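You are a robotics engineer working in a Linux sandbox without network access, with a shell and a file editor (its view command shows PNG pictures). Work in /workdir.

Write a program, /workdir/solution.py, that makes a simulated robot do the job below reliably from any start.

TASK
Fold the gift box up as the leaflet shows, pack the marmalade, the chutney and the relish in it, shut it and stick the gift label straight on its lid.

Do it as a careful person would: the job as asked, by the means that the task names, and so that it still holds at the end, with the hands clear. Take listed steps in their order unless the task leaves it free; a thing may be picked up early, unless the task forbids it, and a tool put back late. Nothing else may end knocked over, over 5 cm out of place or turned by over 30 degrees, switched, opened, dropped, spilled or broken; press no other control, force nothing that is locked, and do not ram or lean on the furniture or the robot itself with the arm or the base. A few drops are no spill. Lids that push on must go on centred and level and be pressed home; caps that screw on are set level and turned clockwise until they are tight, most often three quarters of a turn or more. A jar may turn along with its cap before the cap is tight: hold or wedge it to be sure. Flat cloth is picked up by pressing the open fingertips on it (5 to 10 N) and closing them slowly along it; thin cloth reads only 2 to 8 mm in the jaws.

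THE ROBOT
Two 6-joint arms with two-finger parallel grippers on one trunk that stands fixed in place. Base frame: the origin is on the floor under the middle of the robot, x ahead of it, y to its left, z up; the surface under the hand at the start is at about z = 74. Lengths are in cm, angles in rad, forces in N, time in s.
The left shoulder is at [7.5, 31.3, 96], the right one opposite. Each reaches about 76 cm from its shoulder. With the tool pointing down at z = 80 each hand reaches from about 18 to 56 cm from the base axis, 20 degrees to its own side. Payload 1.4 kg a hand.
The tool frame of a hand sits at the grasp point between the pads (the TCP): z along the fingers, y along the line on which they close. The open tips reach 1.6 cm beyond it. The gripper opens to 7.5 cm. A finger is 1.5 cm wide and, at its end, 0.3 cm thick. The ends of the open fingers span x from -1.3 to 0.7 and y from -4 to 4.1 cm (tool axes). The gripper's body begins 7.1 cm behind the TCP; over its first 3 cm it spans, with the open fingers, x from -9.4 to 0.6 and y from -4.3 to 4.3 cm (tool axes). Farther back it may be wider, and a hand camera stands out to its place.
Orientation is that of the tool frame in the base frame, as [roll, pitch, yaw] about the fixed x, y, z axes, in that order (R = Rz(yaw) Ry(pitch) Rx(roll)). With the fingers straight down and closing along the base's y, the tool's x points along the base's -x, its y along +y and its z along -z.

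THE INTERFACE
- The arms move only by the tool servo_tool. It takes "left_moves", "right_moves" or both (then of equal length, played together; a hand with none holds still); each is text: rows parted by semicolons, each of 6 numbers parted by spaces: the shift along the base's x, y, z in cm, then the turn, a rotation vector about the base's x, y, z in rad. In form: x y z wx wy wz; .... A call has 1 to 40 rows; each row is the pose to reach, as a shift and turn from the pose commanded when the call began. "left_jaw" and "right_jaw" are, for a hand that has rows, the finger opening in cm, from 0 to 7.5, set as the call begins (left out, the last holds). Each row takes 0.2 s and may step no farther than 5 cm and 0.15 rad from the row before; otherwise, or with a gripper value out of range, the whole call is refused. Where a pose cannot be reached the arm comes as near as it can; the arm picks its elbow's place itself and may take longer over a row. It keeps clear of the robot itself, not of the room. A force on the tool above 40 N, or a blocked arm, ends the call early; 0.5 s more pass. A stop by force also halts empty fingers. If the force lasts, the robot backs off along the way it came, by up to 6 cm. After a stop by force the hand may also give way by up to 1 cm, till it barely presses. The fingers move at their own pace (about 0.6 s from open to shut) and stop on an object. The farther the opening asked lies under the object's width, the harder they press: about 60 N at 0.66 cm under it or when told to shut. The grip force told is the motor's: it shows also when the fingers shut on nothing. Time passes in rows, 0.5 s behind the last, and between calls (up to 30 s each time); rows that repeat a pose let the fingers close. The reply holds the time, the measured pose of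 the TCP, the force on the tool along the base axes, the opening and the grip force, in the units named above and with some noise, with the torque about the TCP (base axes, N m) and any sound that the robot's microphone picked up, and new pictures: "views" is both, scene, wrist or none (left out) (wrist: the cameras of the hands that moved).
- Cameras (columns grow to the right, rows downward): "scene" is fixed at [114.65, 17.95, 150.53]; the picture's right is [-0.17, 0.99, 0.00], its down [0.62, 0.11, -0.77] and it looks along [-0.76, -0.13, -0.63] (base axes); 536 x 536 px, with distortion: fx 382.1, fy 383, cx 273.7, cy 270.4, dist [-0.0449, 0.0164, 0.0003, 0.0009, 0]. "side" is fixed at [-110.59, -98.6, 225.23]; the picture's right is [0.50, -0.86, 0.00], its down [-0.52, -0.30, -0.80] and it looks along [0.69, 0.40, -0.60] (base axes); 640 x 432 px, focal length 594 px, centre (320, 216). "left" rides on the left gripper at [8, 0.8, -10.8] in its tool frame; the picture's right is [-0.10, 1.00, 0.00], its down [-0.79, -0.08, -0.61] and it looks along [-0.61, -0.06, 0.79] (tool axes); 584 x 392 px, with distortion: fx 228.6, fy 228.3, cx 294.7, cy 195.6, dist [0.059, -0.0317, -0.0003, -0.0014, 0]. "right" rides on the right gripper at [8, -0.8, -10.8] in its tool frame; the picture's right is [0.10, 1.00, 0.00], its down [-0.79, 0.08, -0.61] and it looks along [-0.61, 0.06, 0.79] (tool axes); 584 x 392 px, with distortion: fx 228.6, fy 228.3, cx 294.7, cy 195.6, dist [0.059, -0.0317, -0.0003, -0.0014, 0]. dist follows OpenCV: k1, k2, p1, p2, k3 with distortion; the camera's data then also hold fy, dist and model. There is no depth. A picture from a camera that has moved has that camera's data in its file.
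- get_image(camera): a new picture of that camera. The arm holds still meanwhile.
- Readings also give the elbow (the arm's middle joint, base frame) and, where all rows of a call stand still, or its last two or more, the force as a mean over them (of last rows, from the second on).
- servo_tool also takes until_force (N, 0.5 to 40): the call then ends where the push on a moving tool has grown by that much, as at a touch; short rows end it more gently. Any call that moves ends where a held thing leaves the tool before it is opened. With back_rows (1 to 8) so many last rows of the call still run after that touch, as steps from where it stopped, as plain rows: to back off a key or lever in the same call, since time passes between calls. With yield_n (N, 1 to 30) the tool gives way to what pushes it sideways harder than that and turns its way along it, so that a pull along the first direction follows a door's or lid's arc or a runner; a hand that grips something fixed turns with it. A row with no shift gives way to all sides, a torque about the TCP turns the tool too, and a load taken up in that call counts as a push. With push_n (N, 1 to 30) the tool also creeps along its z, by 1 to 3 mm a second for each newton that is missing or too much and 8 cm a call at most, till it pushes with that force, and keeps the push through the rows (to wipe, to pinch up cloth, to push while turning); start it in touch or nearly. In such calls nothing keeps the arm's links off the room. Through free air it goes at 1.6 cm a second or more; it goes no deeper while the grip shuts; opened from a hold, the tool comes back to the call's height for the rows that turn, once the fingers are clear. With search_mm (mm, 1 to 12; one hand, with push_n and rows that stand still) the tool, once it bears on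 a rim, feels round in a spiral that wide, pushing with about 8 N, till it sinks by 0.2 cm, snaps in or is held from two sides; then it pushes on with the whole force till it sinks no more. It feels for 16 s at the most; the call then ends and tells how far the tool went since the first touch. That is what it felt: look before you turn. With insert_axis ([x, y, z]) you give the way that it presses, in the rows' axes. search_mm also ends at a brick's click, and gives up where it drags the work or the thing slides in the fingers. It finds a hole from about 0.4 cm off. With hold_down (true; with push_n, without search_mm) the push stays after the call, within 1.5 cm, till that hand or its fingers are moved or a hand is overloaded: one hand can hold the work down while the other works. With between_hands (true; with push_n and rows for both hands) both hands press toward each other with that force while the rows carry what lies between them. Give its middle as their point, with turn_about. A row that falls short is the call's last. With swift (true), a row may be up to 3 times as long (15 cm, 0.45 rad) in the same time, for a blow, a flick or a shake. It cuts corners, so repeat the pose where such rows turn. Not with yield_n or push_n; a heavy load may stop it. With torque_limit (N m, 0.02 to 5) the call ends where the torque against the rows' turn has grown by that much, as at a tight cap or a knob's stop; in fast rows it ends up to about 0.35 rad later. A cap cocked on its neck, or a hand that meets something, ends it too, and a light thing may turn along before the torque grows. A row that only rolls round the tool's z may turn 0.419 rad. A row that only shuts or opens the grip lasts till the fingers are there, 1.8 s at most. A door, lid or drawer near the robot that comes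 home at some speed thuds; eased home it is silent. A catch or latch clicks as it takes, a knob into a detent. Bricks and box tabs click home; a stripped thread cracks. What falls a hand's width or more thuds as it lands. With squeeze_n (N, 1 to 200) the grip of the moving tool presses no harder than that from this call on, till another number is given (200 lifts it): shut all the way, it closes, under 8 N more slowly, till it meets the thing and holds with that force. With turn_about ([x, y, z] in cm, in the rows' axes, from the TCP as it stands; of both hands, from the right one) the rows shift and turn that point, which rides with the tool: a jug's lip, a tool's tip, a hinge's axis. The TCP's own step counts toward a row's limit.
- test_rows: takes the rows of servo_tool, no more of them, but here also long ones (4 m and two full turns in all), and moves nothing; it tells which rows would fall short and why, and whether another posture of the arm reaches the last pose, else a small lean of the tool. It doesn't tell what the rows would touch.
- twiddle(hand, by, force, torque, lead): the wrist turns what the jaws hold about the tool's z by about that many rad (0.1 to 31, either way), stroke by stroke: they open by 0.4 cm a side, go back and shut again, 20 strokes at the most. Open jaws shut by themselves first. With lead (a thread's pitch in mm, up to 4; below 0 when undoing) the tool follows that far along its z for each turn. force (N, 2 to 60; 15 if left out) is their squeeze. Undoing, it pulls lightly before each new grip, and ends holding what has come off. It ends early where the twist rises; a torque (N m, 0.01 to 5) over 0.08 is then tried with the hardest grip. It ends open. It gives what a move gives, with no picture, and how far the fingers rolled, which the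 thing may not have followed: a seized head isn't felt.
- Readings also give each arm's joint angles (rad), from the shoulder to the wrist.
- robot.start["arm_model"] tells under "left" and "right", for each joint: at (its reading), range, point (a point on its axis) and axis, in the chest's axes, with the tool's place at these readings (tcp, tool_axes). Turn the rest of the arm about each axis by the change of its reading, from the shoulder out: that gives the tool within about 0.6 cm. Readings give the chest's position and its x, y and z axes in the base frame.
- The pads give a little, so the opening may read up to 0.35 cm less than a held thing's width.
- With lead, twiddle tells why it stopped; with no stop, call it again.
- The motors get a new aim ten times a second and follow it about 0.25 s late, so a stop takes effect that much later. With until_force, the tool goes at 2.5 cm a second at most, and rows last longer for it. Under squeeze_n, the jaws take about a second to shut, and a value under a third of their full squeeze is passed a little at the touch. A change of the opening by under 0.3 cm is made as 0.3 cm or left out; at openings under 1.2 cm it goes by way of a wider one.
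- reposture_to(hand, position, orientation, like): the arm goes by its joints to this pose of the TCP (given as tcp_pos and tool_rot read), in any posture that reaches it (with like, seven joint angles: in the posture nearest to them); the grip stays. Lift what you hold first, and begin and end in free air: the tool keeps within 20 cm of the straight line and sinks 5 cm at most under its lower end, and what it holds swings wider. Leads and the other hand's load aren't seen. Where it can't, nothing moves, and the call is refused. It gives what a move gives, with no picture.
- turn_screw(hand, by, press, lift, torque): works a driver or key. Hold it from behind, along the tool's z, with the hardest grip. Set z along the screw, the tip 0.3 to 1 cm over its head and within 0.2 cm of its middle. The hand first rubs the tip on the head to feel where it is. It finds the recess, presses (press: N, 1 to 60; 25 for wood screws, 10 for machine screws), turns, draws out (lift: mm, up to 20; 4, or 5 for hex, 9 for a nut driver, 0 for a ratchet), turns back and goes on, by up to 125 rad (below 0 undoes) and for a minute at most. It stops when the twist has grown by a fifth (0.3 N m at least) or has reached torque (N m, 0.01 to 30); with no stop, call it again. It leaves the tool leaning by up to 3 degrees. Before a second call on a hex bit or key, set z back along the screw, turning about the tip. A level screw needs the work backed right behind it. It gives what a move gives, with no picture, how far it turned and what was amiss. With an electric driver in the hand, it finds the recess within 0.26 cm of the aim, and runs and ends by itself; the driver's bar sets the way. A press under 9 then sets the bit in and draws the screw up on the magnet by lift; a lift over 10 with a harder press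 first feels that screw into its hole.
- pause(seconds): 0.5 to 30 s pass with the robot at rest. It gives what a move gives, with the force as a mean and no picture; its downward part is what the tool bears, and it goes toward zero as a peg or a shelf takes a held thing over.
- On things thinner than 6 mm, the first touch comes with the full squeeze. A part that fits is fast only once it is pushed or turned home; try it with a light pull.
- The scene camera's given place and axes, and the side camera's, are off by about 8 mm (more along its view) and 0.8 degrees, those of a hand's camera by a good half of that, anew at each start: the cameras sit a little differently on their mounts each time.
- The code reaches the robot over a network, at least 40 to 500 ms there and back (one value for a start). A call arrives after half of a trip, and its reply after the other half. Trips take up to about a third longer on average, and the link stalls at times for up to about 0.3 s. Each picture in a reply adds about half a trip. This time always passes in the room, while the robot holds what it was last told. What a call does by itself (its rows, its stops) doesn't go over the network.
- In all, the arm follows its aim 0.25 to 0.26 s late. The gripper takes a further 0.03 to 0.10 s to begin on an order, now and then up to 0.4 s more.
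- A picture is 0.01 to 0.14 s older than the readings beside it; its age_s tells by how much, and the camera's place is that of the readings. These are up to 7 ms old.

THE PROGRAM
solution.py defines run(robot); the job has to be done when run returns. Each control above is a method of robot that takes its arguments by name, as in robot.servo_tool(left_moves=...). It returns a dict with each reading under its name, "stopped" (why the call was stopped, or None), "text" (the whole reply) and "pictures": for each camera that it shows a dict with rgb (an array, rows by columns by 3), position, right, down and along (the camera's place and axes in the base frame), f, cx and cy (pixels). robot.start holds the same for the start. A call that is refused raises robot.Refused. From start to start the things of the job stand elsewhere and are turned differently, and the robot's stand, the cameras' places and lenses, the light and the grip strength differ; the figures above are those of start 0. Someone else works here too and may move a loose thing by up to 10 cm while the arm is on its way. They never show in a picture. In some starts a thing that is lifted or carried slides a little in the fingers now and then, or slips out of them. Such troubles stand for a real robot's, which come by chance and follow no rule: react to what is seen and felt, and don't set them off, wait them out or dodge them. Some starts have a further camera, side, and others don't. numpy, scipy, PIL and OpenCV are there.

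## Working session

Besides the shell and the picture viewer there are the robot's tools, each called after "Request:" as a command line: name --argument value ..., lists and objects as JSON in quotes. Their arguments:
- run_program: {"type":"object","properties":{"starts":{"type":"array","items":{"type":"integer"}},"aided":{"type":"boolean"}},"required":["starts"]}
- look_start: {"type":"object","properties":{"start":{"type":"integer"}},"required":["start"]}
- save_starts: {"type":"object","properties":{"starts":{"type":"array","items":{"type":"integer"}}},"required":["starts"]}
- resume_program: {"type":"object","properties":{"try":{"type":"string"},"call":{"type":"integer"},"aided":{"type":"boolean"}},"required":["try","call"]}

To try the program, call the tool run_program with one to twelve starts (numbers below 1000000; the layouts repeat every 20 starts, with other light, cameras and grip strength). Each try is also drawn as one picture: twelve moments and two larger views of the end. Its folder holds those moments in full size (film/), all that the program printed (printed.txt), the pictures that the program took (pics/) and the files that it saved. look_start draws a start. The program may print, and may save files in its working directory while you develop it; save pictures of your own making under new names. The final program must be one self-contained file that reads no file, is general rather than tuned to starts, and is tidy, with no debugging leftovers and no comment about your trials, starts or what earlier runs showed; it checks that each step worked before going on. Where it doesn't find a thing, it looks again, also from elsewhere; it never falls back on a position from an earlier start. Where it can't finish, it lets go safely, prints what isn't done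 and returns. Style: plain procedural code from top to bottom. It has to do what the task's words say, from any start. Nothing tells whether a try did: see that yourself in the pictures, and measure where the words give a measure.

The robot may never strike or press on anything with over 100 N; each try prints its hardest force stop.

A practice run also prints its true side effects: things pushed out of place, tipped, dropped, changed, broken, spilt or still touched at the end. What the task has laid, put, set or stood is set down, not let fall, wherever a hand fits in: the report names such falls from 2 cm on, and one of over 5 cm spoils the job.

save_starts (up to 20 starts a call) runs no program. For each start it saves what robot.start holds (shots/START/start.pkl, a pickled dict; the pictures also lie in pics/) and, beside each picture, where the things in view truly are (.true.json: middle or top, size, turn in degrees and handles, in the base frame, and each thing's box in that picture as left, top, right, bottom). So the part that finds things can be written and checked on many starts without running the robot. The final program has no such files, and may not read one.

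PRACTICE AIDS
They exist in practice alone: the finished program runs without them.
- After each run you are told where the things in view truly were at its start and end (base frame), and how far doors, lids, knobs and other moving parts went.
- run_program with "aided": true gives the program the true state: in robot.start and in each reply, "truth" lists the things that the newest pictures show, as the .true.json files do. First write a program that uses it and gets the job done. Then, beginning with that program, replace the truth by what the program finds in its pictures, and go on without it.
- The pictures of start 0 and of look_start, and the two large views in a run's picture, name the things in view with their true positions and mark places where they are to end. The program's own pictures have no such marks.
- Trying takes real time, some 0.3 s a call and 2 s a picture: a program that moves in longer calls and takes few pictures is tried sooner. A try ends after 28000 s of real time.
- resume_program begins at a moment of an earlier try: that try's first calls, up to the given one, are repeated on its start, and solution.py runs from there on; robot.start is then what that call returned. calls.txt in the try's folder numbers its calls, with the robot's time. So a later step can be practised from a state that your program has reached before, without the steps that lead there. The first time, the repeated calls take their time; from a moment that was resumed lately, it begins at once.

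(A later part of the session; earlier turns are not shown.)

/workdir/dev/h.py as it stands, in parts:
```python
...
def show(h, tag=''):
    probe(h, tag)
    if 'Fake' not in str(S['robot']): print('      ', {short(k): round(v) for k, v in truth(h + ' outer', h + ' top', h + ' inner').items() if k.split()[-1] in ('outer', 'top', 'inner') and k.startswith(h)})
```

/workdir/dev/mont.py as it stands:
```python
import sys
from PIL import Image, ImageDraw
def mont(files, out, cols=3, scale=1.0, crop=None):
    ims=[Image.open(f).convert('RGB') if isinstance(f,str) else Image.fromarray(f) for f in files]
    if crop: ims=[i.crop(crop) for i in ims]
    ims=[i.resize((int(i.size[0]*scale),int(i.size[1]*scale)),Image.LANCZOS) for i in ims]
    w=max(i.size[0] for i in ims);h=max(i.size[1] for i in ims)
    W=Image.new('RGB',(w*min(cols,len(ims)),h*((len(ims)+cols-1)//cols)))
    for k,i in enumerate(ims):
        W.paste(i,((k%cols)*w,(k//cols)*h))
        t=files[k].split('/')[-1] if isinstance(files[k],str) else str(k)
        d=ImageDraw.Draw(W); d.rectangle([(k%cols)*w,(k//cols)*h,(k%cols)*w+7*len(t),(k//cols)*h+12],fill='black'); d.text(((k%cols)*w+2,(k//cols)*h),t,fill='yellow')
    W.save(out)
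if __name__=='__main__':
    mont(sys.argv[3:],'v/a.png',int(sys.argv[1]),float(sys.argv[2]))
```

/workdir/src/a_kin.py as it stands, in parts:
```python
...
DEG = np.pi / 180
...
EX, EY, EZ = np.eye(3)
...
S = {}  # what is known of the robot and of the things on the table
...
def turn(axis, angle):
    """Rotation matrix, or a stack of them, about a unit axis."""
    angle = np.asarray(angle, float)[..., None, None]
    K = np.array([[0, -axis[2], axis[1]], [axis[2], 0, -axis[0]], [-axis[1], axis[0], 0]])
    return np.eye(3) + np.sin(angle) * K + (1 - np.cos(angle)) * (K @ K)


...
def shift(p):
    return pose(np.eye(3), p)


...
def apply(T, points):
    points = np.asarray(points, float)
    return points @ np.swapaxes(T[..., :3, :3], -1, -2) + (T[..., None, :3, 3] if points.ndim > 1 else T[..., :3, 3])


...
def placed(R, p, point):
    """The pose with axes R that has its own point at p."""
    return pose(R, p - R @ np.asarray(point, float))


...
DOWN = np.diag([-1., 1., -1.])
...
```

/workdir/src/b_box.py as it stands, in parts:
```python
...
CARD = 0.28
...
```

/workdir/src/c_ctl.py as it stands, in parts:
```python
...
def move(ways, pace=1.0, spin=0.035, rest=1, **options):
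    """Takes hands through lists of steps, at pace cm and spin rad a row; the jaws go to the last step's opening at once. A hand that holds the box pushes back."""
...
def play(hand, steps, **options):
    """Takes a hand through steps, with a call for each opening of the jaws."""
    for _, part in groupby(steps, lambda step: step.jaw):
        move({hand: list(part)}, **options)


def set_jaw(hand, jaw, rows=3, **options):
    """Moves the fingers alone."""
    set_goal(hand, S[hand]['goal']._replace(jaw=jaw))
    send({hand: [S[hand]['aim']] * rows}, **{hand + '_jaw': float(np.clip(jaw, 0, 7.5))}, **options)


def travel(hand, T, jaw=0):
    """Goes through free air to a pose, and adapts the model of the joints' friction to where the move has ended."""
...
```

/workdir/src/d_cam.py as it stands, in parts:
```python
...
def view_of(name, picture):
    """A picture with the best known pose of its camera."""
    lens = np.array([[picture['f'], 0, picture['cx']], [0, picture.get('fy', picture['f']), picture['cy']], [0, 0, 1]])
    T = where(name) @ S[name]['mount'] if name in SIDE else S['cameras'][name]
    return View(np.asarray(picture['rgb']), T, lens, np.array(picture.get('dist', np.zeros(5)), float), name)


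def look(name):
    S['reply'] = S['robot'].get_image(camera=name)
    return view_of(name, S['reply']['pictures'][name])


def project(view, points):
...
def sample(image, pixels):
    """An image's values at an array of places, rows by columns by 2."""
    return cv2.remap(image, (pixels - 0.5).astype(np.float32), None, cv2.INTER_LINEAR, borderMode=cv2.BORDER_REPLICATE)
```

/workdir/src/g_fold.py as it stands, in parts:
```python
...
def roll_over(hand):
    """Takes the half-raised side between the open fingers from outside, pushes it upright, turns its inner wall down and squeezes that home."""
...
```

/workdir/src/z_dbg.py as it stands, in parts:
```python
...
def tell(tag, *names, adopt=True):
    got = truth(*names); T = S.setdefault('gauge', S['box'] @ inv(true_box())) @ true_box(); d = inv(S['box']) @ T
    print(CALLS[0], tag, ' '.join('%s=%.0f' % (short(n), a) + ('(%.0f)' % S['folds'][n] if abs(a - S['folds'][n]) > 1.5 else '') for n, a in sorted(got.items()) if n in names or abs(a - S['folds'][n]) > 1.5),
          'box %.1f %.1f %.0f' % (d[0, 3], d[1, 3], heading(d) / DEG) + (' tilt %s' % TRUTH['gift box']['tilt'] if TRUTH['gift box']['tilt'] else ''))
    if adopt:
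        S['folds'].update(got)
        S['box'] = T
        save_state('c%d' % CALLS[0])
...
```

Request:
resume_program --try "076_start9" --call 232 --aided true

```text
start 9: the program ran to its end; ended at 692 s after 20 calls; force stops 0; side effects: jam box left side is still touched; jam box left inner is still touched; jam box right front ear is still touched; jam box right back ear is still touched; picture: runs/077_start9/film.png
truly, at the start (base frame, cm): gift box middle [35.3, 2.1, 74.1], turned -79.0 degrees; marmalade middle [43.5, 27.5, 76.7], turned 24.0 degrees; gift box inside top [35.7, 2.2, 74.3], turned -79.0 degrees; chutney middle [39.0, 34.4, 76.7], turned 33.0 degrees; relish middle [34.5, 41.2, 76.7], turned 42.0 degrees; gift label middle [41.8, -32.0, 81.5], turned -110.0 degrees; gift box front wall middle [26.6, 0.3, 74.1], turned to 0.0 degrees (shut 90.0, open 0.0); gift box right front ear middle [29.1, -11.4, 74.1], turned to -0.0 degrees (shut 90.0, open 0.0); gift box right outer wall middle [37.9, -10.8, 74.1], turned to -0.0 degrees (shut 90.0, open 0.0); gift box left front ear middle [24.3, 12.1, 74.1], turned to -0.0 degrees (shut 90.0, open 0.0); gift box right wall top middle [38.6, -14.3, 74.1], turned to 0.0 degrees (shut 90.0, open 0.0); gift box left inner wall middle [31.3, 21.9, 74.1], turned to 0.0 degrees (shut 90.0, open 0.0); gift box left outer wall middle [32.7, 14.9, 74.1], turned to -0.0 degrees (shut 90.0, open 0.0); gift box back wall middle [44.0, 3.8, 74.1], turned to -0.0 degrees (shut 90.0, open 0.0); gift box left wall top middle [32.0, 18.4, 74.1], turned to 0.0 degrees (shut 90.0, open 0.0); gift box right inner wall middle [39.3, -17.7, 74.1], turned to 0.0 degrees (shut 90.0,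 open 0.0)
truly, at the end (base frame, cm): gift box middle [39.2, -2.3, 74.1], turned -80.0 degrees; marmalade middle [43.5, 27.5, 76.7], turned 24.0 degrees; gift box inside top [39.6, -2.3, 74.3], turned -80.0 degrees; chutney middle [39.0, 34.4, 76.7], turned 33.0 degrees; relish middle [34.5, 41.2, 76.7], turned 42.0 degrees; gift label middle [41.8, -32.0, 81.5], turned -110.0 degrees; gift box left inner wall middle [37.6, 6.6, 77.7], turned to 109.9 degrees (shut 90.0, open 0.0); gift box left outer wall middle [37.5, 7.3, 77.4], turned to 90.3 degrees (shut 90.0, open 0.0); gift box left wall top middle [37.5, 7.0, 80.8], turned to 68.7 degrees (shut 90.0, open 0.0); gift box left front ear middle [34.4, 6.4, 77.3], turned to 89.9 degrees (shut 90.0, open 0.0); gift box left back ear middle [41.0, 7.6, 77.5], turned to 90.0 degrees (shut 90.0, open 0.0); gift box right back ear middle [44.4, -10.8, 77.5], turned to 95.1 degrees (shut 90.0, open 0.0); gift box right front ear middle [37.9, -12.3, 77.3], turned to 87.7 degrees (shut 90.0, open 0.0); gift box right outer wall middle [41.6, -15.2, 74.2], turned to 0.3 degrees (shut 90.0, open 0.0); gift box right lid wing middle [47.3, -12.1, 86.1], turned to -0.1 degrees (shut 90.0, open 0.0); gift box left lid wing middle [43.3, 9.7, 86.1], turned to 1.5 degrees (shut 90.0, open 0.0)
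truly, parts that move: gift box front wall turns from 90 (shut) to 0 (open) degrees: 0 at the start, 0 to 89.3 on the way, 89.3 at the end; gift box right front ear turns from 90 (shut) to 0 (open) degrees: -0 at the start, -0 to 87.7 on the way, 87.7 at the end; gift box right outer wall turns from 90 (shut) to 0 (open) degrees: -0 at the start, -0 to 0.3 on the way, 0.3 at the end; gift box left front ear turns from 90 (shut) to 0 (open) degrees: -0 at the start, -0 to 90.6 on the way, 89.9 at the end; gift box right wall top turns from 90 (shut) to 0 (open) degrees: 0 at the start, 0 to 0.3 on the way, 0.3 at the end; gift box left inner wall turns from 90 (shut) to 0 (open) degrees: 0 at the start, 0 to 109.9 on the way, 109.9 at the end; gift box left outer wall turns from 90 (shut) to 0 (open) degrees: -0 at the start, -0 to 90.4 on the way, 90.3 at the end; gift box back wall turns from 90 (shut) to 0 (open) degrees: -0 at the start, -0 to 83.6 on the way, 83.6 at the end
    239  at [0.37 9.89 3.62] lag [-0.37  0.23 -0.48] rot [ 1.  0. -0.] F [-1.  5.  7.] gap 2.08 3.3
       {'li': 74, 'lo': 90, 'lt': 89}
    241  at [0.29 9.77 3.55] lag [-0.29  0.35 -0.41] rot [ 1.  0. -0.] F [0. 1. 9.] gap 2.0 13.3
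       {'li': 76, 'lo': 90, 'lt': 88}
    243  at [0.31 9.64 3.61] lag [-0.31  0.48 -0.47] rot [ 1.  0. -0.] F [ 1.  2. 11.] gap 1.88 28.8
       {'li': 80, 'lo': 90, 'lt': 85}
    245  at [0.29 9.66 3.57] lag [-0.29  0.46 -0.43] rot [ 1.  1. -1.] F [-0.  2. 11.] gap 1.56 29.0
       {'li': 93, 'lo': 90, 'lt': 76}
    247  at [0.26 9.56 3.56] lag [-0.26  0.56 -0.42] rot [ 1.  1. -1.] F [-2.  3. 11.] gap 1.36 31.1
       {'li': 100, 'lo': 90, 'lt': 72}
    249  at [ 0.35 10.03  3.49] lag [-0.35  0.09 -0.35] rot [ 0.  1. -1.] F [-1.  0. 18.] gap 1.1 14.8
       {'li': 108, 'lo': 90, 'lt': 69}
    251  at [ 0.35 10.07  3.49] lag [-0.35  0.05 -0.35] rot [ 0.  1. -0.] F [ 0. -0. 17.] gap 0.96 12.9
       {'li': 110, 'lo': 90, 'lt': 69}
{'name': 'gift box left inner wall', 'centre': [37.6, 6.6, 77.7], 'handles': [[37.6, 6.6, 75.3]], 'moves': 'turns', 'axis': [0.98, 0.18, 0.0], 'pivot': [37.6, 6.7, 80.9], 'now': 109.9, 'shut_open': [90.0, 0.0], 'call': 252} {'name': 'gift box left wall top', 'centre': [37.5, 7.0, 80.8], 'moves': 'turns', 'axis': [0.98, 0.18, 0.0], 'pivot': [37.5, 7.3, 80.7], 'now': 68.7, 'shut_open': [90.0, 0.0], 'call': 252}
```

```bash
cd /workdir && cat > dev/f1.py <<'EOF'
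def job():
    steps = roll_over('left')
    play('left', steps[3:9], pace=0.4); show('left')
    set_jaw('left', 1.3); show('left')
    play('left', steps[9:]); show('left')
    S['folds'].update(steps[-1].folds); tell('rolled', 'left outer', 'left top', 'left inner')
EOF
./go dev/f1.py 076_start9/c232 off
```

```text
  roll its side over l 0.51 (0.0 13.8 6.7 z+6-5-5 x-7-4-4) (-0.0 8.1 5.1 z+6-1-7 x-7-1-6) (0.0 9.5 3.1 z+6+0-7 x-7-0-6)
```

Request:
resume_program --try "076_start9" --call 232 --aided true

```text
start 9: the program ran to its end; ended at 689 s after 14 calls; force stops 0; side effects: jam box right front ear is still touched; jam box right back ear is still touched; picture: runs/078_start9/film.png
truly, at the start (base frame, cm): gift box middle [35.3, 2.1, 74.1], turned -79.0 degrees; marmalade middle [43.5, 27.5, 76.7], turned 24.0 degrees; gift box inside top [35.7, 2.2, 74.3], turned -79.0 degrees; chutney middle [39.0, 34.4, 76.7], turned 33.0 degrees; relish middle [34.5, 41.2, 76.7], turned 42.0 degrees; gift label middle [41.8, -32.0, 81.5], turned -110.0 degrees; gift box front wall middle [26.6, 0.3, 74.1], turned to 0.0 degrees (shut 90.0, open 0.0); gift box right front ear middle [29.1, -11.4, 74.1], turned to -0.0 degrees (shut 90.0, open 0.0); gift box right outer wall middle [37.9, -10.8, 74.1], turned to -0.0 degrees (shut 90.0, open 0.0); gift box left front ear middle [24.3, 12.1, 74.1], turned to -0.0 degrees (shut 90.0, open 0.0); gift box right wall top middle [38.6, -14.3, 74.1], turned to 0.0 degrees (shut 90.0, open 0.0); gift box left inner wall middle [31.3, 21.9, 74.1], turned to 0.0 degrees (shut 90.0, open 0.0); gift box left outer wall middle [32.7, 14.9, 74.1], turned to -0.0 degrees (shut 90.0, open 0.0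); gift box back wall middle [44.0, 3.8, 74.1], turned to -0.0 degrees (shut 90.0, open 0.0); gift box left wall top middle [32.0, 18.4, 74.1], turned to 0.0 degrees (shut 90.0, open 0.0); gift box right inner wall middle [39.3, -17.7, 74.1], turned to 0.0 degrees (shut 90.0, open 0.0)
truly, at the end (base frame, cm): gift box middle [39.3, -2.5, 74.2], turned -80.0 degrees; marmalade middle [43.5, 27.5, 76.7], turned 24.0 degrees; gift box inside top [39.6, -2.4, 74.3], turned -80.0 degrees; chutney middle [39.0, 34.4, 76.7], turned 33.0 degrees; relish middle [34.5, 41.2, 76.7], turned 42.0 degrees; gift label middle [41.8, -32.0, 81.5], turned -110.0 degrees; gift box left inner wall middle [37.3, 8.3, 81.1], turned to 57.4 degrees (shut 90.0, open 0.0); gift box right back ear middle [44.3, -10.9, 77.5], turned to 96.4 degrees (shut 90.0, open 0.0); gift box right front ear middle [37.9, -12.4, 77.2], turned to 89.7 degrees (shut 90.0, open 0.0); gift box left wall top middle [36.8, 11.2, 79.5], turned to 48.0 degrees (shut 90.0, open 0.0); gift box left front ear middle [34.5, 6.4, 77.2], turned to 86.9 degrees (shut 90.0, open 0.0); gift box left lid wing middle [43.2, 9.5, 86.1], turned to 1.5 degrees (shut 90.0, open 0.0); gift box left back ear middle [40.9, 7.8, 77.5], turned to 81.6 degrees (shut 90.0, open 0.0); gift box left outer wall middle [37.1, 9.2, 76.7], turned to 50.4 degrees (shut 90.0, open 0.0); gift box right outer wall middle [41.6, -15.4, 74.2], turned to 0.1 degrees (shut 90.0, open 0.0); gift box right lid wing middle [47.3, -12.3, 86.1], turned to -0.1 degrees (shut 90.0, open 0.0)
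truly, parts that move: gift box front wall turns from 90 (shut) to 0 (open) degrees: 0 at the start, 0 to 89.4 on the way, 89.4 at the end; gift box right front ear turns from 90 (shut) to 0 (open) degrees: -0 at the start, -0 to 89.7 on the way, 89.7 at the end; gift box right outer wall turns from 90 (shut) to 0 (open) degrees: -0 at the start, -0 to 0.1 on the way, 0.1 at the end; gift box left front ear turns from 90 (shut) to 0 (open) degrees: -0 at the start, -0 to 90 on the way, 86.9 at the end; gift box right wall top turns from 90 (shut) to 0 (open) degrees: 0 at the start, 0 to 0.3 on the way, 0.3 at the end; gift box left inner wall turns from 90 (shut) to 0 (open) degrees: 0 at the start, 0 to 111.2 on the way, 57.4 at the end; gift box left outer wall turns from 90 (shut) to 0 (open) degrees: -0 at the start, -0 to 90.4 on the way, 50.4 at the end; gift box back wall turns from 90 (shut) to 0 (open) degrees: -0 at the start, -0 to 83.9 on the way, 83.9 at the end
    240  at [0.5  9.77 3.7 ] lag [-0.5   0.19 -0.56] rot [ 1.  1. -1.] F [-0. -2.  2.] gap 0.86 34.5
       {'li': 111, 'lo': 90, 'lt': 69}
    242  at [0.51 9.64 3.71] lag [-0.51  0.32 -0.57] rot [ 1.  1. -0.] F [-0. -2.  2.] gap 1.28 1.2
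       {'li': 104, 'lo': 90, 'lt': 70}
    244  at [ 0.11 10.9   9.08] lag [-0.11  0.12  0.06] rot [ 0.  0. -0.] F [ 1.  1. -3.] gap 4.98 0.1
       {'li': 57, 'lo': 50, 'lt': 48}
246 rolled lfe=87(81) li=57(90) lo=50(90) lt=48(90) rbe=96(94) rfe=90(86) box 0.0 -0.3 -0
```

```bash
cd /workdir && cat dev/o.py; ls runs/027_start9/pics | head -30; ls runs/*/k_*.pkl; ls runs/078_start9/pics
```

```text
"""offline helpers for the new code base: exec(open('dev/o.py').read())"""
import sys, json, glob, pickle
sys.path.insert(0, '/workdir/dev')
from mont import mont
from PIL import Image
import solution as s
from solution import *
def start(i): return pickle.load(open(f'/workdir/shots/{i}/start.pkl', 'rb'))
def read_pose(r, h): return pose(Rotation.from_euler('xyz', r[h + '_tool_rot']).as_matrix(), r[h + '_tcp_pos'])
def file_view(f):
    p = json.load(open(f[:-3] + 'json')); p['rgb'] = np.array(Image.open(f).convert('RGB')); name = f[:-4].split('_')[-1]
    if name in SIDE:
        st = start(0); C = camera_pose(p); C[:3, :3] = rotvec(logrot(C[:3, :3]))
        S['reply'][name + '_joint angles'] = np.insert(ik(name, C @ inv(inv(read_pose(st, name)) @ camera_pose(st['pictures'][name])))[0], 2, 0)
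    else: S.setdefault('cameras', {}).setdefault(name, camera_pose(p))
    return view_of(name, p)
def wire(im, v, pts, k=1, col=(0, 255, 0)):
    pts = np.r_[pts, pts[:1]]
    for a, b in zip(pts, pts[1:]):
        uv = project(v, np.linspace(a, b, 12)); uv = uv[uv[:, 0] > -900] * k - .5
        if len(uv) > 1: cv2.polylines(im, [np.round(uv * 16).astype(np.int32)], False, col, 1, cv2.LINE_AA, 4)
def overlay(v, k=1, changes=None):
    im = cv2.resize(v.rgb, None, fx=k, fy=k, interpolation=cv2.INTER_CUBIC)
    for n, T in panel_frames(changes).items(): wire(im, v, apply(T, np.c_[PANELS[n].corners, [CARD] * len(PANELS[n].corners)]), k)
    return im
285_scene.json
285_scene.png
294_scene.json
294_scene.png
296_scene.json
296_scene.png
298_scene.json
298_scene.png
299_scene.json
299_scene.pngls: cannot access 'runs/027_start9/pics': No such file or directory
ls: cannot access 'runs/*/k_*.pkl': No such file or directory
```

```bash
cd /workdir && ls runs | tail -40 | tr '\n' ' '; for d in runs/*; do n=$(ls $d/pics 2>/dev/null | grep -c 'left.png\|right.png'); [ $n -gt 0 ] && echo -n "$d:$n "; done; ls shots/0 shots/0/pics
```

```text
039_start9 040_start9 041_start9 042_start9 043_start9 044_start9 045_start9 046_start9 047_start9 048_start9 049_start9 050_start9 051_start9 052_start9 053_start9 054_start9 055_start9 056_start9 057_start9 058_start9 059_start9 060_start9 061_start9 062_start9 063_start9 064_start9 065_start9 066_start9 067_start9 068_start9 069_start9 070_start9 071_start9 072_start9 073_start9 074_start9 075_start9 076_start9 077_start9 078_start9 runs/031_start9:4 runs/033_start9:4 runs/036_start9:4 runs/038_start9:1 runs/043_start9:4 runs/045_start9:6 runs/046_start9:4 runs/051_start9:4 runs/052_start9:4 runs/053_start9:13 runs/054_start9:4 runs/055_start9:6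 runs/056_start9:16 runs/058_start9:12 runs/059_start9:4 runs/060_start9:2 runs/062_start9:2 runs/064_start9:2 runs/066_start9:6 runs/068_start9:5 runs/069_start9:2 runs/071_start9:4 runs/072_start9:2 runs/073_start9:2 shots/0:
pics
start.pkl

shots/0/pics:
000_left.json
000_left.png
000_left.true.json
000_right.json
000_right.png
000_right.true.json
000_scene.json
000_scene.png
000_scene.true.json
000_side.json
000_side.png
000_side.true.json
```

```bash
cd /workdir && cat > dev/f1.py <<'EOF'
def job():
    h = 'right'
    R = S['box'][:3, :3] @ turn(EY, -15 * DEG) @ DOWN
    cam = S[h]['mount'][:3, 3]
    ims = []
    for y in (-9.5, -21):
        travel(h, placed(R, apply(S['box'], [3, y, 17]), cam), 7.5)
        v = look(h)
        xs, ys = np.meshgrid(np.arange(-7, 7, 1 / 60), np.arange(y - 3.5, y + 3, 1 / 60) + (-1.5 if y < -15 else 0))
        im = sample(v.rgb, project(v, apply(S['box'], np.stack([xs, ys, xs * 0 + CARD], -1).reshape(-1, 3))).reshape(*xs.shape, 2))
        ims.append(im)
    cv2.imwrite('slots.png', np.vstack(ims)[..., ::-1])
EOF
./go dev/f1.py 027_start9/new off 2>&1 | tail -3
```

```text
    S['reply'] = S['robot'].get_image(camera=name)
                 ^^^^^^^^^^^^^^^^^^^^
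AttributeError: 'Fake' object has no attribute 'get_image'
```

Request:
resume_program --try "027_start9" --call 19 --aided true

```text
start 9: the program crashed; ended at 75 s after 4 calls; force stops 0; side effects: none; picture: runs/079_start9/film.png
truly, at the start (base frame, cm): gift box middle [35.3, 2.1, 74.1], turned -79.0 degrees; marmalade middle [43.5, 27.5, 76.7], turned 24.0 degrees; gift box inside top [35.7, 2.2, 74.3], turned -79.0 degrees; chutney middle [39.0, 34.4, 76.7], turned 33.0 degrees; relish middle [34.5, 41.2, 76.7], turned 42.0 degrees; gift label middle [41.8, -32.0, 81.5], turned -110.0 degrees; gift box front wall middle [26.6, 0.3, 74.1], turned to 0.0 degrees (shut 90.0, open 0.0); gift box right front ear middle [29.1, -11.4, 74.1], turned to -0.0 degrees (shut 90.0, open 0.0); gift box right outer wall middle [37.9, -10.8, 74.1], turned to -0.0 degrees (shut 90.0, open 0.0); gift box left front ear middle [24.3, 12.1, 74.1], turned to -0.0 degrees (shut 90.0, open 0.0); gift box right wall top middle [38.6, -14.3, 74.1], turned to 0.0 degrees (shut 90.0, open 0.0); gift box left inner wall middle [31.3, 21.9, 74.1], turned to 0.0 degrees (shut 90.0, open 0.0); gift box left outer wall middle [32.7, 14.9, 74.1], turned to -0.0 degrees (shut 90.0, open 0.0); gift box back wall middle [44.0, 3.8, 74.1], turned to -0.0 degrees (shut 90.0, open 0.0); gift box left wall top middle [32.0, 18.4, 74.1], turned to 0.0 degrees (shut 90.0, open 0.0); gift box right inner wall middle [39.3, -17.7, 74.1], turned to 0.0 degrees (shut 90.0, open 0.0)
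truly, at the end (base frame, cm): gift box middle [35.3, 2.1, 74.1], turned -79.0 degrees; marmalade middle [43.5, 27.5, 76.7], turned 24.0 degrees; gift box inside top [35.7, 2.2, 74.3], turned -79.0 degrees; chutney middle [39.0, 34.4, 76.7], turned 33.0 degrees; relish middle [34.5, 41.2, 76.7], turned 42.0 degrees; gift label middle [41.8, -32.0, 81.5], turned -110.0 degrees; gift box right lid wing middle [54.8, -5.3, 74.1], turned to 0.0 degrees (shut 90.0, open 0.0); gift box right back ear middle [46.3, -8.0, 74.1], turned to 0.0 degrees (shut 90.0, open 0.0); gift box lid middle [52.6, 5.6, 74.1], turned to -0.0 degrees (shut 90.0, open 0.0); gift box back wall middle [44.0, 3.8, 74.1], turned to -0.0 degrees (shut 90.0, open 0.0); gift box tuck flap middle [60.8, 7.2, 74.1], turned to -0.0 degrees (shut 90.0, open 0.0); gift box right outer wall middle [37.9, -10.8, 74.1], turned to -0.0 degrees (shut 90.0, open 0.0); gift box right wall top middle [38.6, -14.3, 74.1], turned to 0.0 degrees (shut 90.0, open 0.0); gift box right inner wall middle [39.3, -17.7, 74.1], turned to 0.0 degrees (shut 90.0, open 0.0); gift box left lid wing middle [50.4, 16.5, 74.1], turned to 0.0 degrees (shut 90.0, open 0.0); gift box left back ear middle [41.5, 15.6, 74.1], turned to 0.0 degrees (shut 90.0, open 0.0)
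truly, parts that move: gift box front wall turns from 90 (shut) to 0 (open) degrees: 0 at the start, 0 to 0 on the way, 0 at the end; gift box right front ear turns from 90 (shut) to 0 (open) degrees: -0 at the start, -0 to -0 on the way, -0 at the end; gift box right outer wall turns from 90 (shut) to 0 (open) degrees: -0 at the start, -0 to -0 on the way, -0 at the end; gift box left front ear turns from 90 (shut) to 0 (open) degrees: -0 at the start, -0 to -0 on the way, -0 at the end; gift box right wall top turns from 90 (shut) to 0 (open) degrees: 0 at the start, 0 to 0 on the way, 0 at the end; gift box left inner wall turns from 90 (shut) to 0 (open) degrees: 0 at the start, 0 to 0 on the way, 0 at the end; gift box left outer wall turns from 90 (shut) to 0 (open) degrees: -0 at the start, -0 to -0 on the way, -0 at the end; gift box back wall turns from 90 (shut) to 0 (open) degrees: -0 at the start, -0 to -0 on the way, -0 at the end
Traceback (most recent call last):
  File "solution.py", line 1056, in run
    def run(robot): resume(robot, job)
                    ~~~~~~^^^^^^^^^^^^
  File "solution.py", line 1026, in resume
    try: job()
         ~~~^^
  File "solution.py", line 1050, in job
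    v = look(h)
  File "solution.py", line 560, in look
    return view_of(name, S['reply']['pictures'][name])
  File "solution.py", line 554, in view_of
    T = where(name) @ S[name]['mount'] if name in SIDE else S['cameras'][name]
        ~~~~~^^^^^^
  File "solution.py", line 397, in where
    return fk(hand, true_angles(hand))
                    ~~~~~~~~~~~^^^^^^
  File "solution.py", line 392, in true_angles
    q = motor_angles(hand)
  File "solution.py", line 384, in motor_angles
    return np.delete(np.array(S['reply'][hand + '_joint angles']), 2)
                              ~~~~~~~~~~^^^^^^^^^^^^^^^^^^^^^^^^
KeyError: 'right_joint angles'
```

```bash
cd /workdir && python3 - <<'EOF'
p='/workdir/src/d_cam.py'; s=open(p).read()
s=s.replace("""    S['reply'] = S['robot'].get_image(camera=name)
    return view_of(name, S['reply']['pictures'][name])""","""    return view_of(name, S['robot'].get_image(camera=name)['pictures'][name])""")
open(p,'w').write(s)
EOF
./go dev/f1.py 027_start9/new
```

```text
(no output)
```

Request:
resume_program --try "027_start9" --call 19 --aided true

```text
start 9: the program ran to its end; ended at 78 s after 7 calls; force stops 0; side effects: none; picture: runs/080_start9/film.png
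truly, at the start (base frame, cm): gift box middle [35.3, 2.1, 74.1], turned -79.0 degrees; marmalade middle [43.5, 27.5, 76.7], turned 24.0 degrees; gift box inside top [35.7, 2.2, 74.3], turned -79.0 degrees; chutney middle [39.0, 34.4, 76.7], turned 33.0 degrees; relish middle [34.5, 41.2, 76.7], turned 42.0 degrees; gift label middle [41.8, -32.0, 81.5], turned -110.0 degrees; gift box front wall middle [26.6, 0.3, 74.1], turned to 0.0 degrees (shut 90.0, open 0.0); gift box right front ear middle [29.1, -11.4, 74.1], turned to -0.0 degrees (shut 90.0, open 0.0); gift box right outer wall middle [37.9, -10.8, 74.1], turned to -0.0 degrees (shut 90.0, open 0.0); gift box left front ear middle [24.3, 12.1, 74.1], turned to -0.0 degrees (shut 90.0, open 0.0); gift box right wall top middle [38.6, -14.3, 74.1], turned to 0.0 degrees (shut 90.0, open 0.0); gift box left inner wall middle [31.3, 21.9, 74.1], turned to 0.0 degrees (shut 90.0, open 0.0); gift box left outer wall middle [32.7, 14.9, 74.1], turned to -0.0 degrees (shut 90.0, open 0.0); gift box back wall middle [44.0, 3.8, 74.1], turned to -0.0 degrees (shut 90.0, open 0.0); gift box left wall top middle [32.0, 18.4, 74.1], turned to 0.0 degrees (shut 90.0, open 0.0); gift box right inner wall middle [39.3, -17.7, 74.1], turned to 0.0 degrees (shut 90.0, open 0.0)
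truly, at the end (base frame, cm): gift box middle [35.3, 2.1, 74.1], turned -79.0 degrees; marmalade middle [43.5, 27.5, 76.7], turned 24.0 degrees; gift box inside top [35.7, 2.2, 74.3], turned -79.0 degrees; chutney middle [39.0, 34.4, 76.7], turned 33.0 degrees; relish middle [34.5, 41.2, 76.7], turned 42.0 degrees; gift label middle [41.8, -32.0, 81.5], turned -110.0 degrees; gift box right lid wing middle [54.8, -5.3, 74.1], turned to 0.0 degrees (shut 90.0, open 0.0); gift box right back ear middle [46.3, -8.0, 74.1], turned to 0.0 degrees (shut 90.0, open 0.0); gift box right inner wall middle [39.3, -17.7, 74.1], turned to 0.0 degrees (shut 90.0, open 0.0); gift box right wall top middle [38.6, -14.3, 74.1], turned to 0.0 degrees (shut 90.0, open 0.0); gift box right outer wall middle [37.9, -10.8, 74.1], turned to -0.0 degrees (shut 90.0, open 0.0); label feeder middle [45.6, -33.4, 77.7], turned -110.0 degrees; gift box lid middle [52.6, 5.6, 74.1], turned to -0.0 degrees (shut 90.0, open 0.0); gift box back wall middle [44.0, 3.8, 74.1], turned to -0.0 degrees (shut 90.0, open 0.0); gift box tuck flap middle [60.8, 7.2, 74.1], turned to -0.0 degrees (shut 90.0, open 0.0); gift box leaflet middle [76.9, -4.6, 87.3], turned -96.0 degrees
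truly, parts that move: gift box front wall turns from 90 (shut) to 0 (open) degrees: 0 at the start, 0 to 0 on the way, 0 at the end; gift box right front ear turns from 90 (shut) to 0 (open) degrees: -0 at the start, -0 to -0 on the way, -0 at the end; gift box right outer wall turns from 90 (shut) to 0 (open) degrees: -0 at the start, -0 to -0 on the way, -0 at the end; gift box left front ear turns from 90 (shut) to 0 (open) degrees: -0 at the start, -0 to -0 on the way, -0 at the end; gift box right wall top turns from 90 (shut) to 0 (open) degrees: 0 at the start, 0 to 0 on the way, 0 at the end; gift box left inner wall turns from 90 (shut) to 0 (open) degrees: 0 at the start, 0 to 0 on the way, 0 at the end; gift box left outer wall turns from 90 (shut) to 0 (open) degrees: -0 at the start, -0 to -0 on the way, -0 at the end; gift box back wall turns from 90 (shut) to 0 (open) degrees: -0 at the start, -0 to -0 on the way, -0 at the end
```

View /workdir/runs/080_start9/slots.png

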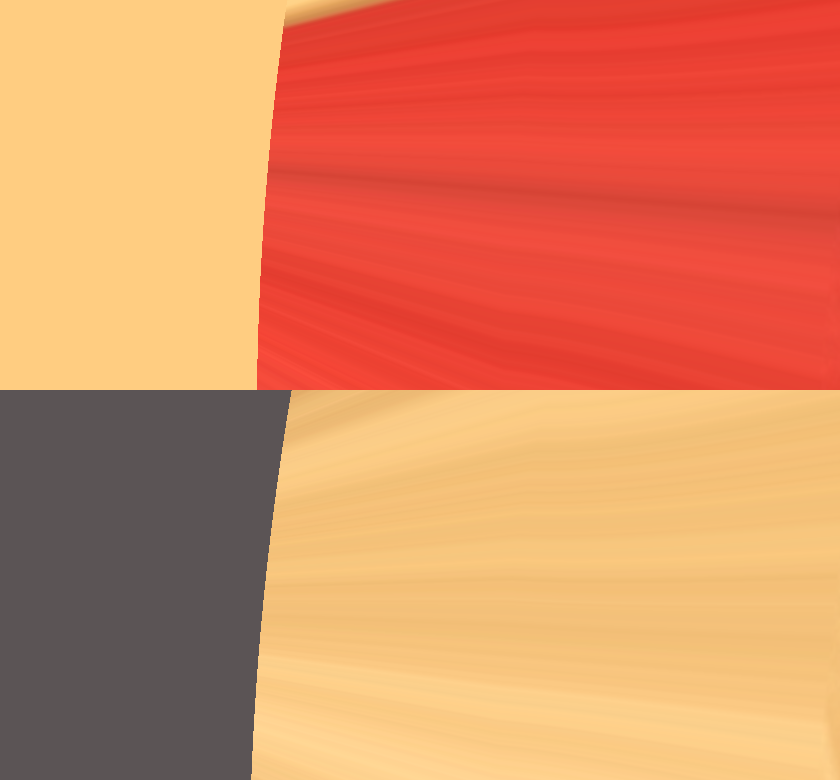

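```bash
cd /workdir && sed -i 's/turn(EY, -15 \* DEG)/turn(EY, 22 * DEG)/; s/\[3, y, 17\]/[0, y, 17]/' dev/f1.py && ./go dev/f1.py 027_start9/new off 2>&1 | tail -1
```

```text
AttributeError: 'Fake' object has no attribute 'get_image'
```

Request:
resume_program --try "027_start9" --call 19 --aided true

```text
start 9: the program ran to its end; ended at 80 s after 7 calls; force stops 0; side effects: none; picture: runs/081_start9/film.png
truly, at the start (base frame, cm): gift box middle [35.3, 2.1, 74.1], turned -79.0 degrees; marmalade middle [43.5, 27.5, 76.7], turned 24.0 degrees; gift box inside top [35.7, 2.2, 74.3], turned -79.0 degrees; chutney middle [39.0, 34.4, 76.7], turned 33.0 degrees; relish middle [34.5, 41.2, 76.7], turned 42.0 degrees; gift label middle [41.8, -32.0, 81.5], turned -110.0 degrees; gift box front wall middle [26.6, 0.3, 74.1], turned to 0.0 degrees (shut 90.0, open 0.0); gift box right front ear middle [29.1, -11.4, 74.1], turned to -0.0 degrees (shut 90.0, open 0.0); gift box right outer wall middle [37.9, -10.8, 74.1], turned to -0.0 degrees (shut 90.0, open 0.0); gift box left front ear middle [24.3, 12.1, 74.1], turned to -0.0 degrees (shut 90.0, open 0.0); gift box right wall top middle [38.6, -14.3, 74.1], turned to 0.0 degrees (shut 90.0, open 0.0); gift box left inner wall middle [31.3, 21.9, 74.1], turned to 0.0 degrees (shut 90.0, open 0.0); gift box left outer wall middle [32.7, 14.9, 74.1], turned to -0.0 degrees (shut 90.0, open 0.0); gift box back wall middle [44.0, 3.8, 74.1], turned to -0.0 degrees (shut 90.0, open 0.0); gift box left wall top middle [32.0, 18.4, 74.1], turned to 0.0 degrees (shut 90.0, open 0.0); gift box right inner wall middle [39.3, -17.7, 74.1], turned to 0.0 degrees (shut 90.0, open 0.0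)
truly, at the end (base frame, cm): gift box middle [35.3, 1.8, 74.2], turned -79.0 degrees; marmalade middle [43.5, 27.5, 76.7], turned 24.0 degrees; gift box inside top [35.7, 1.9, 74.3], turned -79.0 degrees; chutney middle [39.0, 34.4, 76.7], turned 33.0 degrees; relish middle [34.5, 41.2, 76.7], turned 42.0 degrees; gift label middle [41.8, -32.0, 81.5], turned -110.0 degrees; gift box right inner wall middle [39.3, -18.0, 74.2], turned to -0.0 degrees (shut 90.0, open 0.0); gift box right wall top middle [38.6, -14.6, 74.2], turned to -0.0 degrees (shut 90.0, open 0.0); gift box right outer wall middle [37.9, -11.1, 74.2], turned to 0.0 degrees (shut 90.0, open 0.0); gift box right back ear middle [46.3, -8.3, 74.2], turned to 0.0 degrees (shut 90.0, open 0.0); gift box right front ear middle [29.1, -11.7, 74.2], turned to 0.0 degrees (shut 90.0, open 0.0); gift box right lid wing middle [54.8, -5.7, 74.2], turned to 0.0 degrees (shut 90.0, open 0.0); label feeder middle [45.6, -33.4, 77.7], turned -110.0 degrees; gift box back wall middle [44.1, 3.5, 74.2], turned to 0.0 degrees (shut 90.0, open 0.0); gift box front wall middle [26.6, 0.1, 74.2], turned to 0.0 degrees (shut 90.0, open 0.0); gift box lid middle [52.6, 5.2, 74.2], turned to -0.0 degrees (shut 90.0, open 0.0)
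truly, parts that move: gift box front wall turns from 90 (shut) to 0 (open) degrees: 0 at the start, 0 to 0 on the way, 0 at the end; gift box right front ear turns from 90 (shut) to 0 (open) degrees: -0 at the start, -0 to -0 on the way, 0 at the end; gift box right outer wall turns from 90 (shut) to 0 (open) degrees: -0 at the start, -0 to -0 on the way, 0 at the end; gift box left front ear turns from 90 (shut) to 0 (open) degrees: -0 at the start, -0 to -0 on the way, -0 at the end; gift box right wall top turns from 90 (shut) to 0 (open) degrees: 0 at the start, 0 to 0 on the way, -0 at the end; gift box left inner wall turns from 90 (shut) to 0 (open) degrees: 0 at the start, 0 to 0 on the way, 0 at the end; gift box left outer wall turns from 90 (shut) to 0 (open) degrees: -0 at the start, -0 to -0 on the way, -0 at the end; gift box back wall turns from 90 (shut) to 0 (open) degrees: -0 at the start, -0 to -0 on the way, 0 at the end
    21 travel at [ 6.9  -7.72  0.74] lag [-4.12 -1.15  1.16] rot [-4. 10.  0.] F [-2. -2.  4.] gap 0.0 43.4
```

View /workdir/runs/081_start9/slots.png

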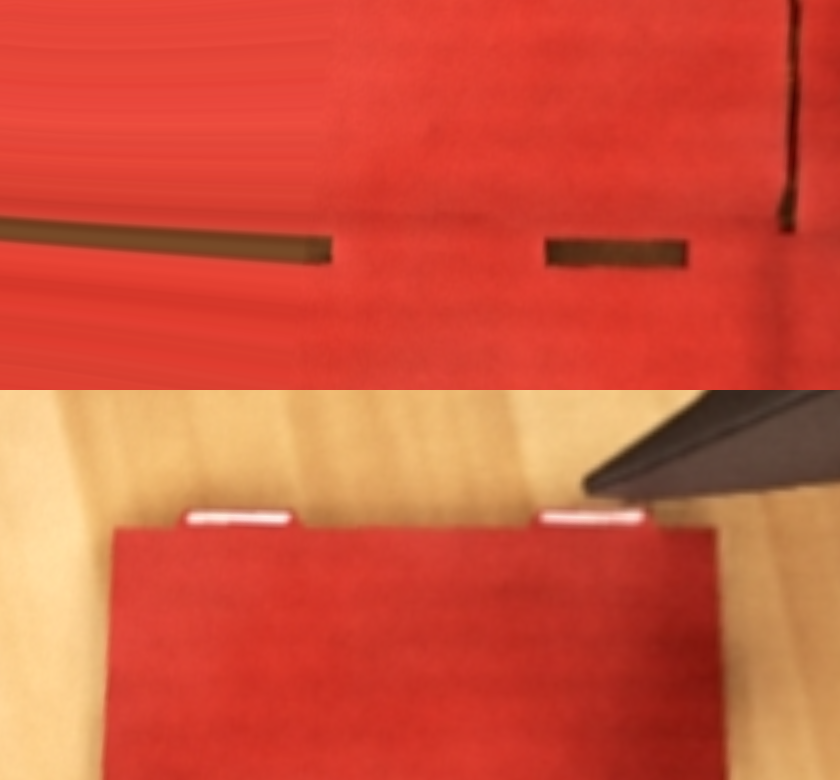

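```bash
cd /workdir
cat > dev/f1.py <<'EOF'
def job():
    steps = roll_over('left')
    play('left', steps[3:9], pace=0.4); show('left')
    set_jaw('left', 1.5); set_jaw('left', 0, 1, squeeze_n=6); show('left')
    st = steps[8]
    for d, f in [(0.3, 12), (0.8, 20), (1.3, 24)]:
        move({'left': [st._replace(pose=shift(-d * EZ) @ st.pose, force=-f * EZ)]}, pace=0.3); show('left')
    set_jaw('left', 2.5, squeeze_n=200); show('left')
    play('left', steps[9:]); show('left')
    S['folds'].update(steps[-1].folds); tell('rolled', 'left outer', 'left top', 'left inner')
EOF
./go dev/f1.py 076_start9/c232 off
```

```text
  roll its side over l 0.51 (0.0 13.8 6.7 z+6-5-5 x-7-4-4) (-0.0 8.1 5.1 z+6-1-7 x-7-1-6) (0.0 9.5 3.1 z+6+0-7 x-7-0-6)
```

Request:
resume_program --try "076_start9" --call 232 --aided true

```text
start 9: the program ran to its end; ended at 693 s after 17 calls; force stops 0; side effects: jam box left side is still touched; jam box left inner is still touched; jam box right front ear is still touched; picture: runs/082_start9/film.png
truly, at the start (base frame, cm): gift box middle [35.3, 2.1, 74.1], turned -79.0 degrees; marmalade middle [43.5, 27.5, 76.7], turned 24.0 degrees; gift box inside top [35.7, 2.2, 74.3], turned -79.0 degrees; chutney middle [39.0, 34.4, 76.7], turned 33.0 degrees; relish middle [34.5, 41.2, 76.7], turned 42.0 degrees; gift label middle [41.8, -32.0, 81.5], turned -110.0 degrees; gift box front wall middle [26.6, 0.3, 74.1], turned to 0.0 degrees (shut 90.0, open 0.0); gift box right front ear middle [29.1, -11.4, 74.1], turned to -0.0 degrees (shut 90.0, open 0.0); gift box right outer wall middle [37.9, -10.8, 74.1], turned to -0.0 degrees (shut 90.0, open 0.0); gift box left front ear middle [24.3, 12.1,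 74.1], turned to -0.0 degrees (shut 90.0, open 0.0); gift box right wall top middle [38.6, -14.3, 74.1], turned to 0.0 degrees (shut 90.0, open 0.0); gift box left inner wall middle [31.3, 21.9, 74.1], turned to 0.0 degrees (shut 90.0, open 0.0); gift box left outer wall middle [32.7, 14.9, 74.1], turned to -0.0 degrees (shut 90.0, open 0.0); gift box back wall middle [44.0, 3.8, 74.1], turned to -0.0 degrees (shut 90.0, open 0.0); gift box left wall top middle [32.0, 18.4, 74.1], turned to 0.0 degrees (shut 90.0, open 0.0); gift box right inner wall middle [39.3, -17.7, 74.1], turned to 0.0 degrees (shut 90.0, open 0.0)
truly, at the end (base frame, cm): gift box middle [39.2, -2.5, 74.1], turned -80.0 degrees; marmalade middle [43.5, 27.5, 76.7], turned 24.0 degrees; gift box inside top [39.6, -2.4, 74.3], turned -80.0 degrees; chutney middle [39.0, 34.4, 76.7], turned 33.0 degrees; relish middle [34.5, 41.2, 76.7], turned 42.0 degrees; gift label middle [41.8, -32.0, 81.5], turned -110.0 degrees; gift box left inner wall middle [37.6, 6.6, 77.6], turned to 100.5 degrees (shut 90.0, open 0.0); gift box left outer wall middle [37.4, 7.2, 77.4], turned to 90.0 degrees (shut 90.0, open 0.0); gift box left wall top middle [37.5, 6.9, 80.7], turned to 79.9 degrees (shut 90.0, open 0.0); gift box left front ear middle [34.5, 6.3, 77.2], turned to 89.6 degrees (shut 90.0, open 0.0); gift box left back ear middle [40.8, 7.5, 77.4], turned to 89.6 degrees (shut 90.0, open 0.0); gift box right back ear middle [44.2, -11.4, 77.4], turned to 85.8 degrees (shut 90.0, open 0.0); gift box right front ear middle [37.9, -12.4, 77.2], turned to 89.2 degrees (shut 90.0, open 0.0); gift box right lid wing middle [46.7, -12.4, 86.1], turned to -0.1 degrees (shut 90.0, open 0.0); gift box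 right outer wall middle [41.6, -15.4, 74.2], turned to 0.1 degrees (shut 90.0, open 0.0); gift box left lid wing middle [42.6, 9.4, 86.1], turned to 1.5 degrees (shut 90.0, open 0.0)
truly, parts that move: gift box front wall turns from 90 (shut) to 0 (open) degrees: 0 at the start, 0 to 89.4 on the way, 89.4 at the end; gift box right front ear turns from 90 (shut) to 0 (open) degrees: -0 at the start, -0 to 89.2 on the way, 89.2 at the end; gift box right outer wall turns from 90 (shut) to 0 (open) degrees: -0 at the start, -0 to 0.1 on the way, 0.1 at the end; gift box left front ear turns from 90 (shut) to 0 (open) degrees: -0 at the start, -0 to 90 on the way, 89.6 at the end; gift box right wall top turns from 90 (shut) to 0 (open) degrees: 0 at the start, 0 to 0.3 on the way, 0.3 at the end; gift box left inner wall turns from 90 (shut) to 0 (open) degrees: 0 at the start, 0 to 102.6 on the way, 100.5 at the end; gift box left outer wall turns from 90 (shut) to 0 (open) degrees: -0 at the start, -0 to 90.4 on the way, 90 at the end; gift box back wall turns from 90 (shut) to 0 (open) degrees: -0 at the start, -0 to 84 on the way, 84 at the end
    240  at [0.45 9.79 3.67] lag [-0.45  0.17 -0.53] rot [ 1.  1. -1.] F [ 0. -2.  0.] gap 0.86 60.0
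       {'li': 103, 'lo': 90, 'lt': 78}
    243  at [0.3  9.79 3.57] lag [-0.3   0.17 -0.43] rot [ 0.  1. -0.] F [-0. -1.  1.] gap 0.9 21.2
       {'li': 102, 'lo': 90, 'lt': 79}
    245  at [0.08 9.83 3.35] lag [-0.08  0.13 -0.51] rot [0. 0. 0.] F [-1.  2. 19.] gap 0.9 21.6
       {'li': 101, 'lo': 90, 'lt': 79}
!! 247 left hand out of reach, approached as far as the arm can: row 2 (row 2: the arm would meet the robot's body; short by 1.5 cm and 0.052 rad)
!! 248 heard: click, click
TROUBLE a move ended early: out of reach
```

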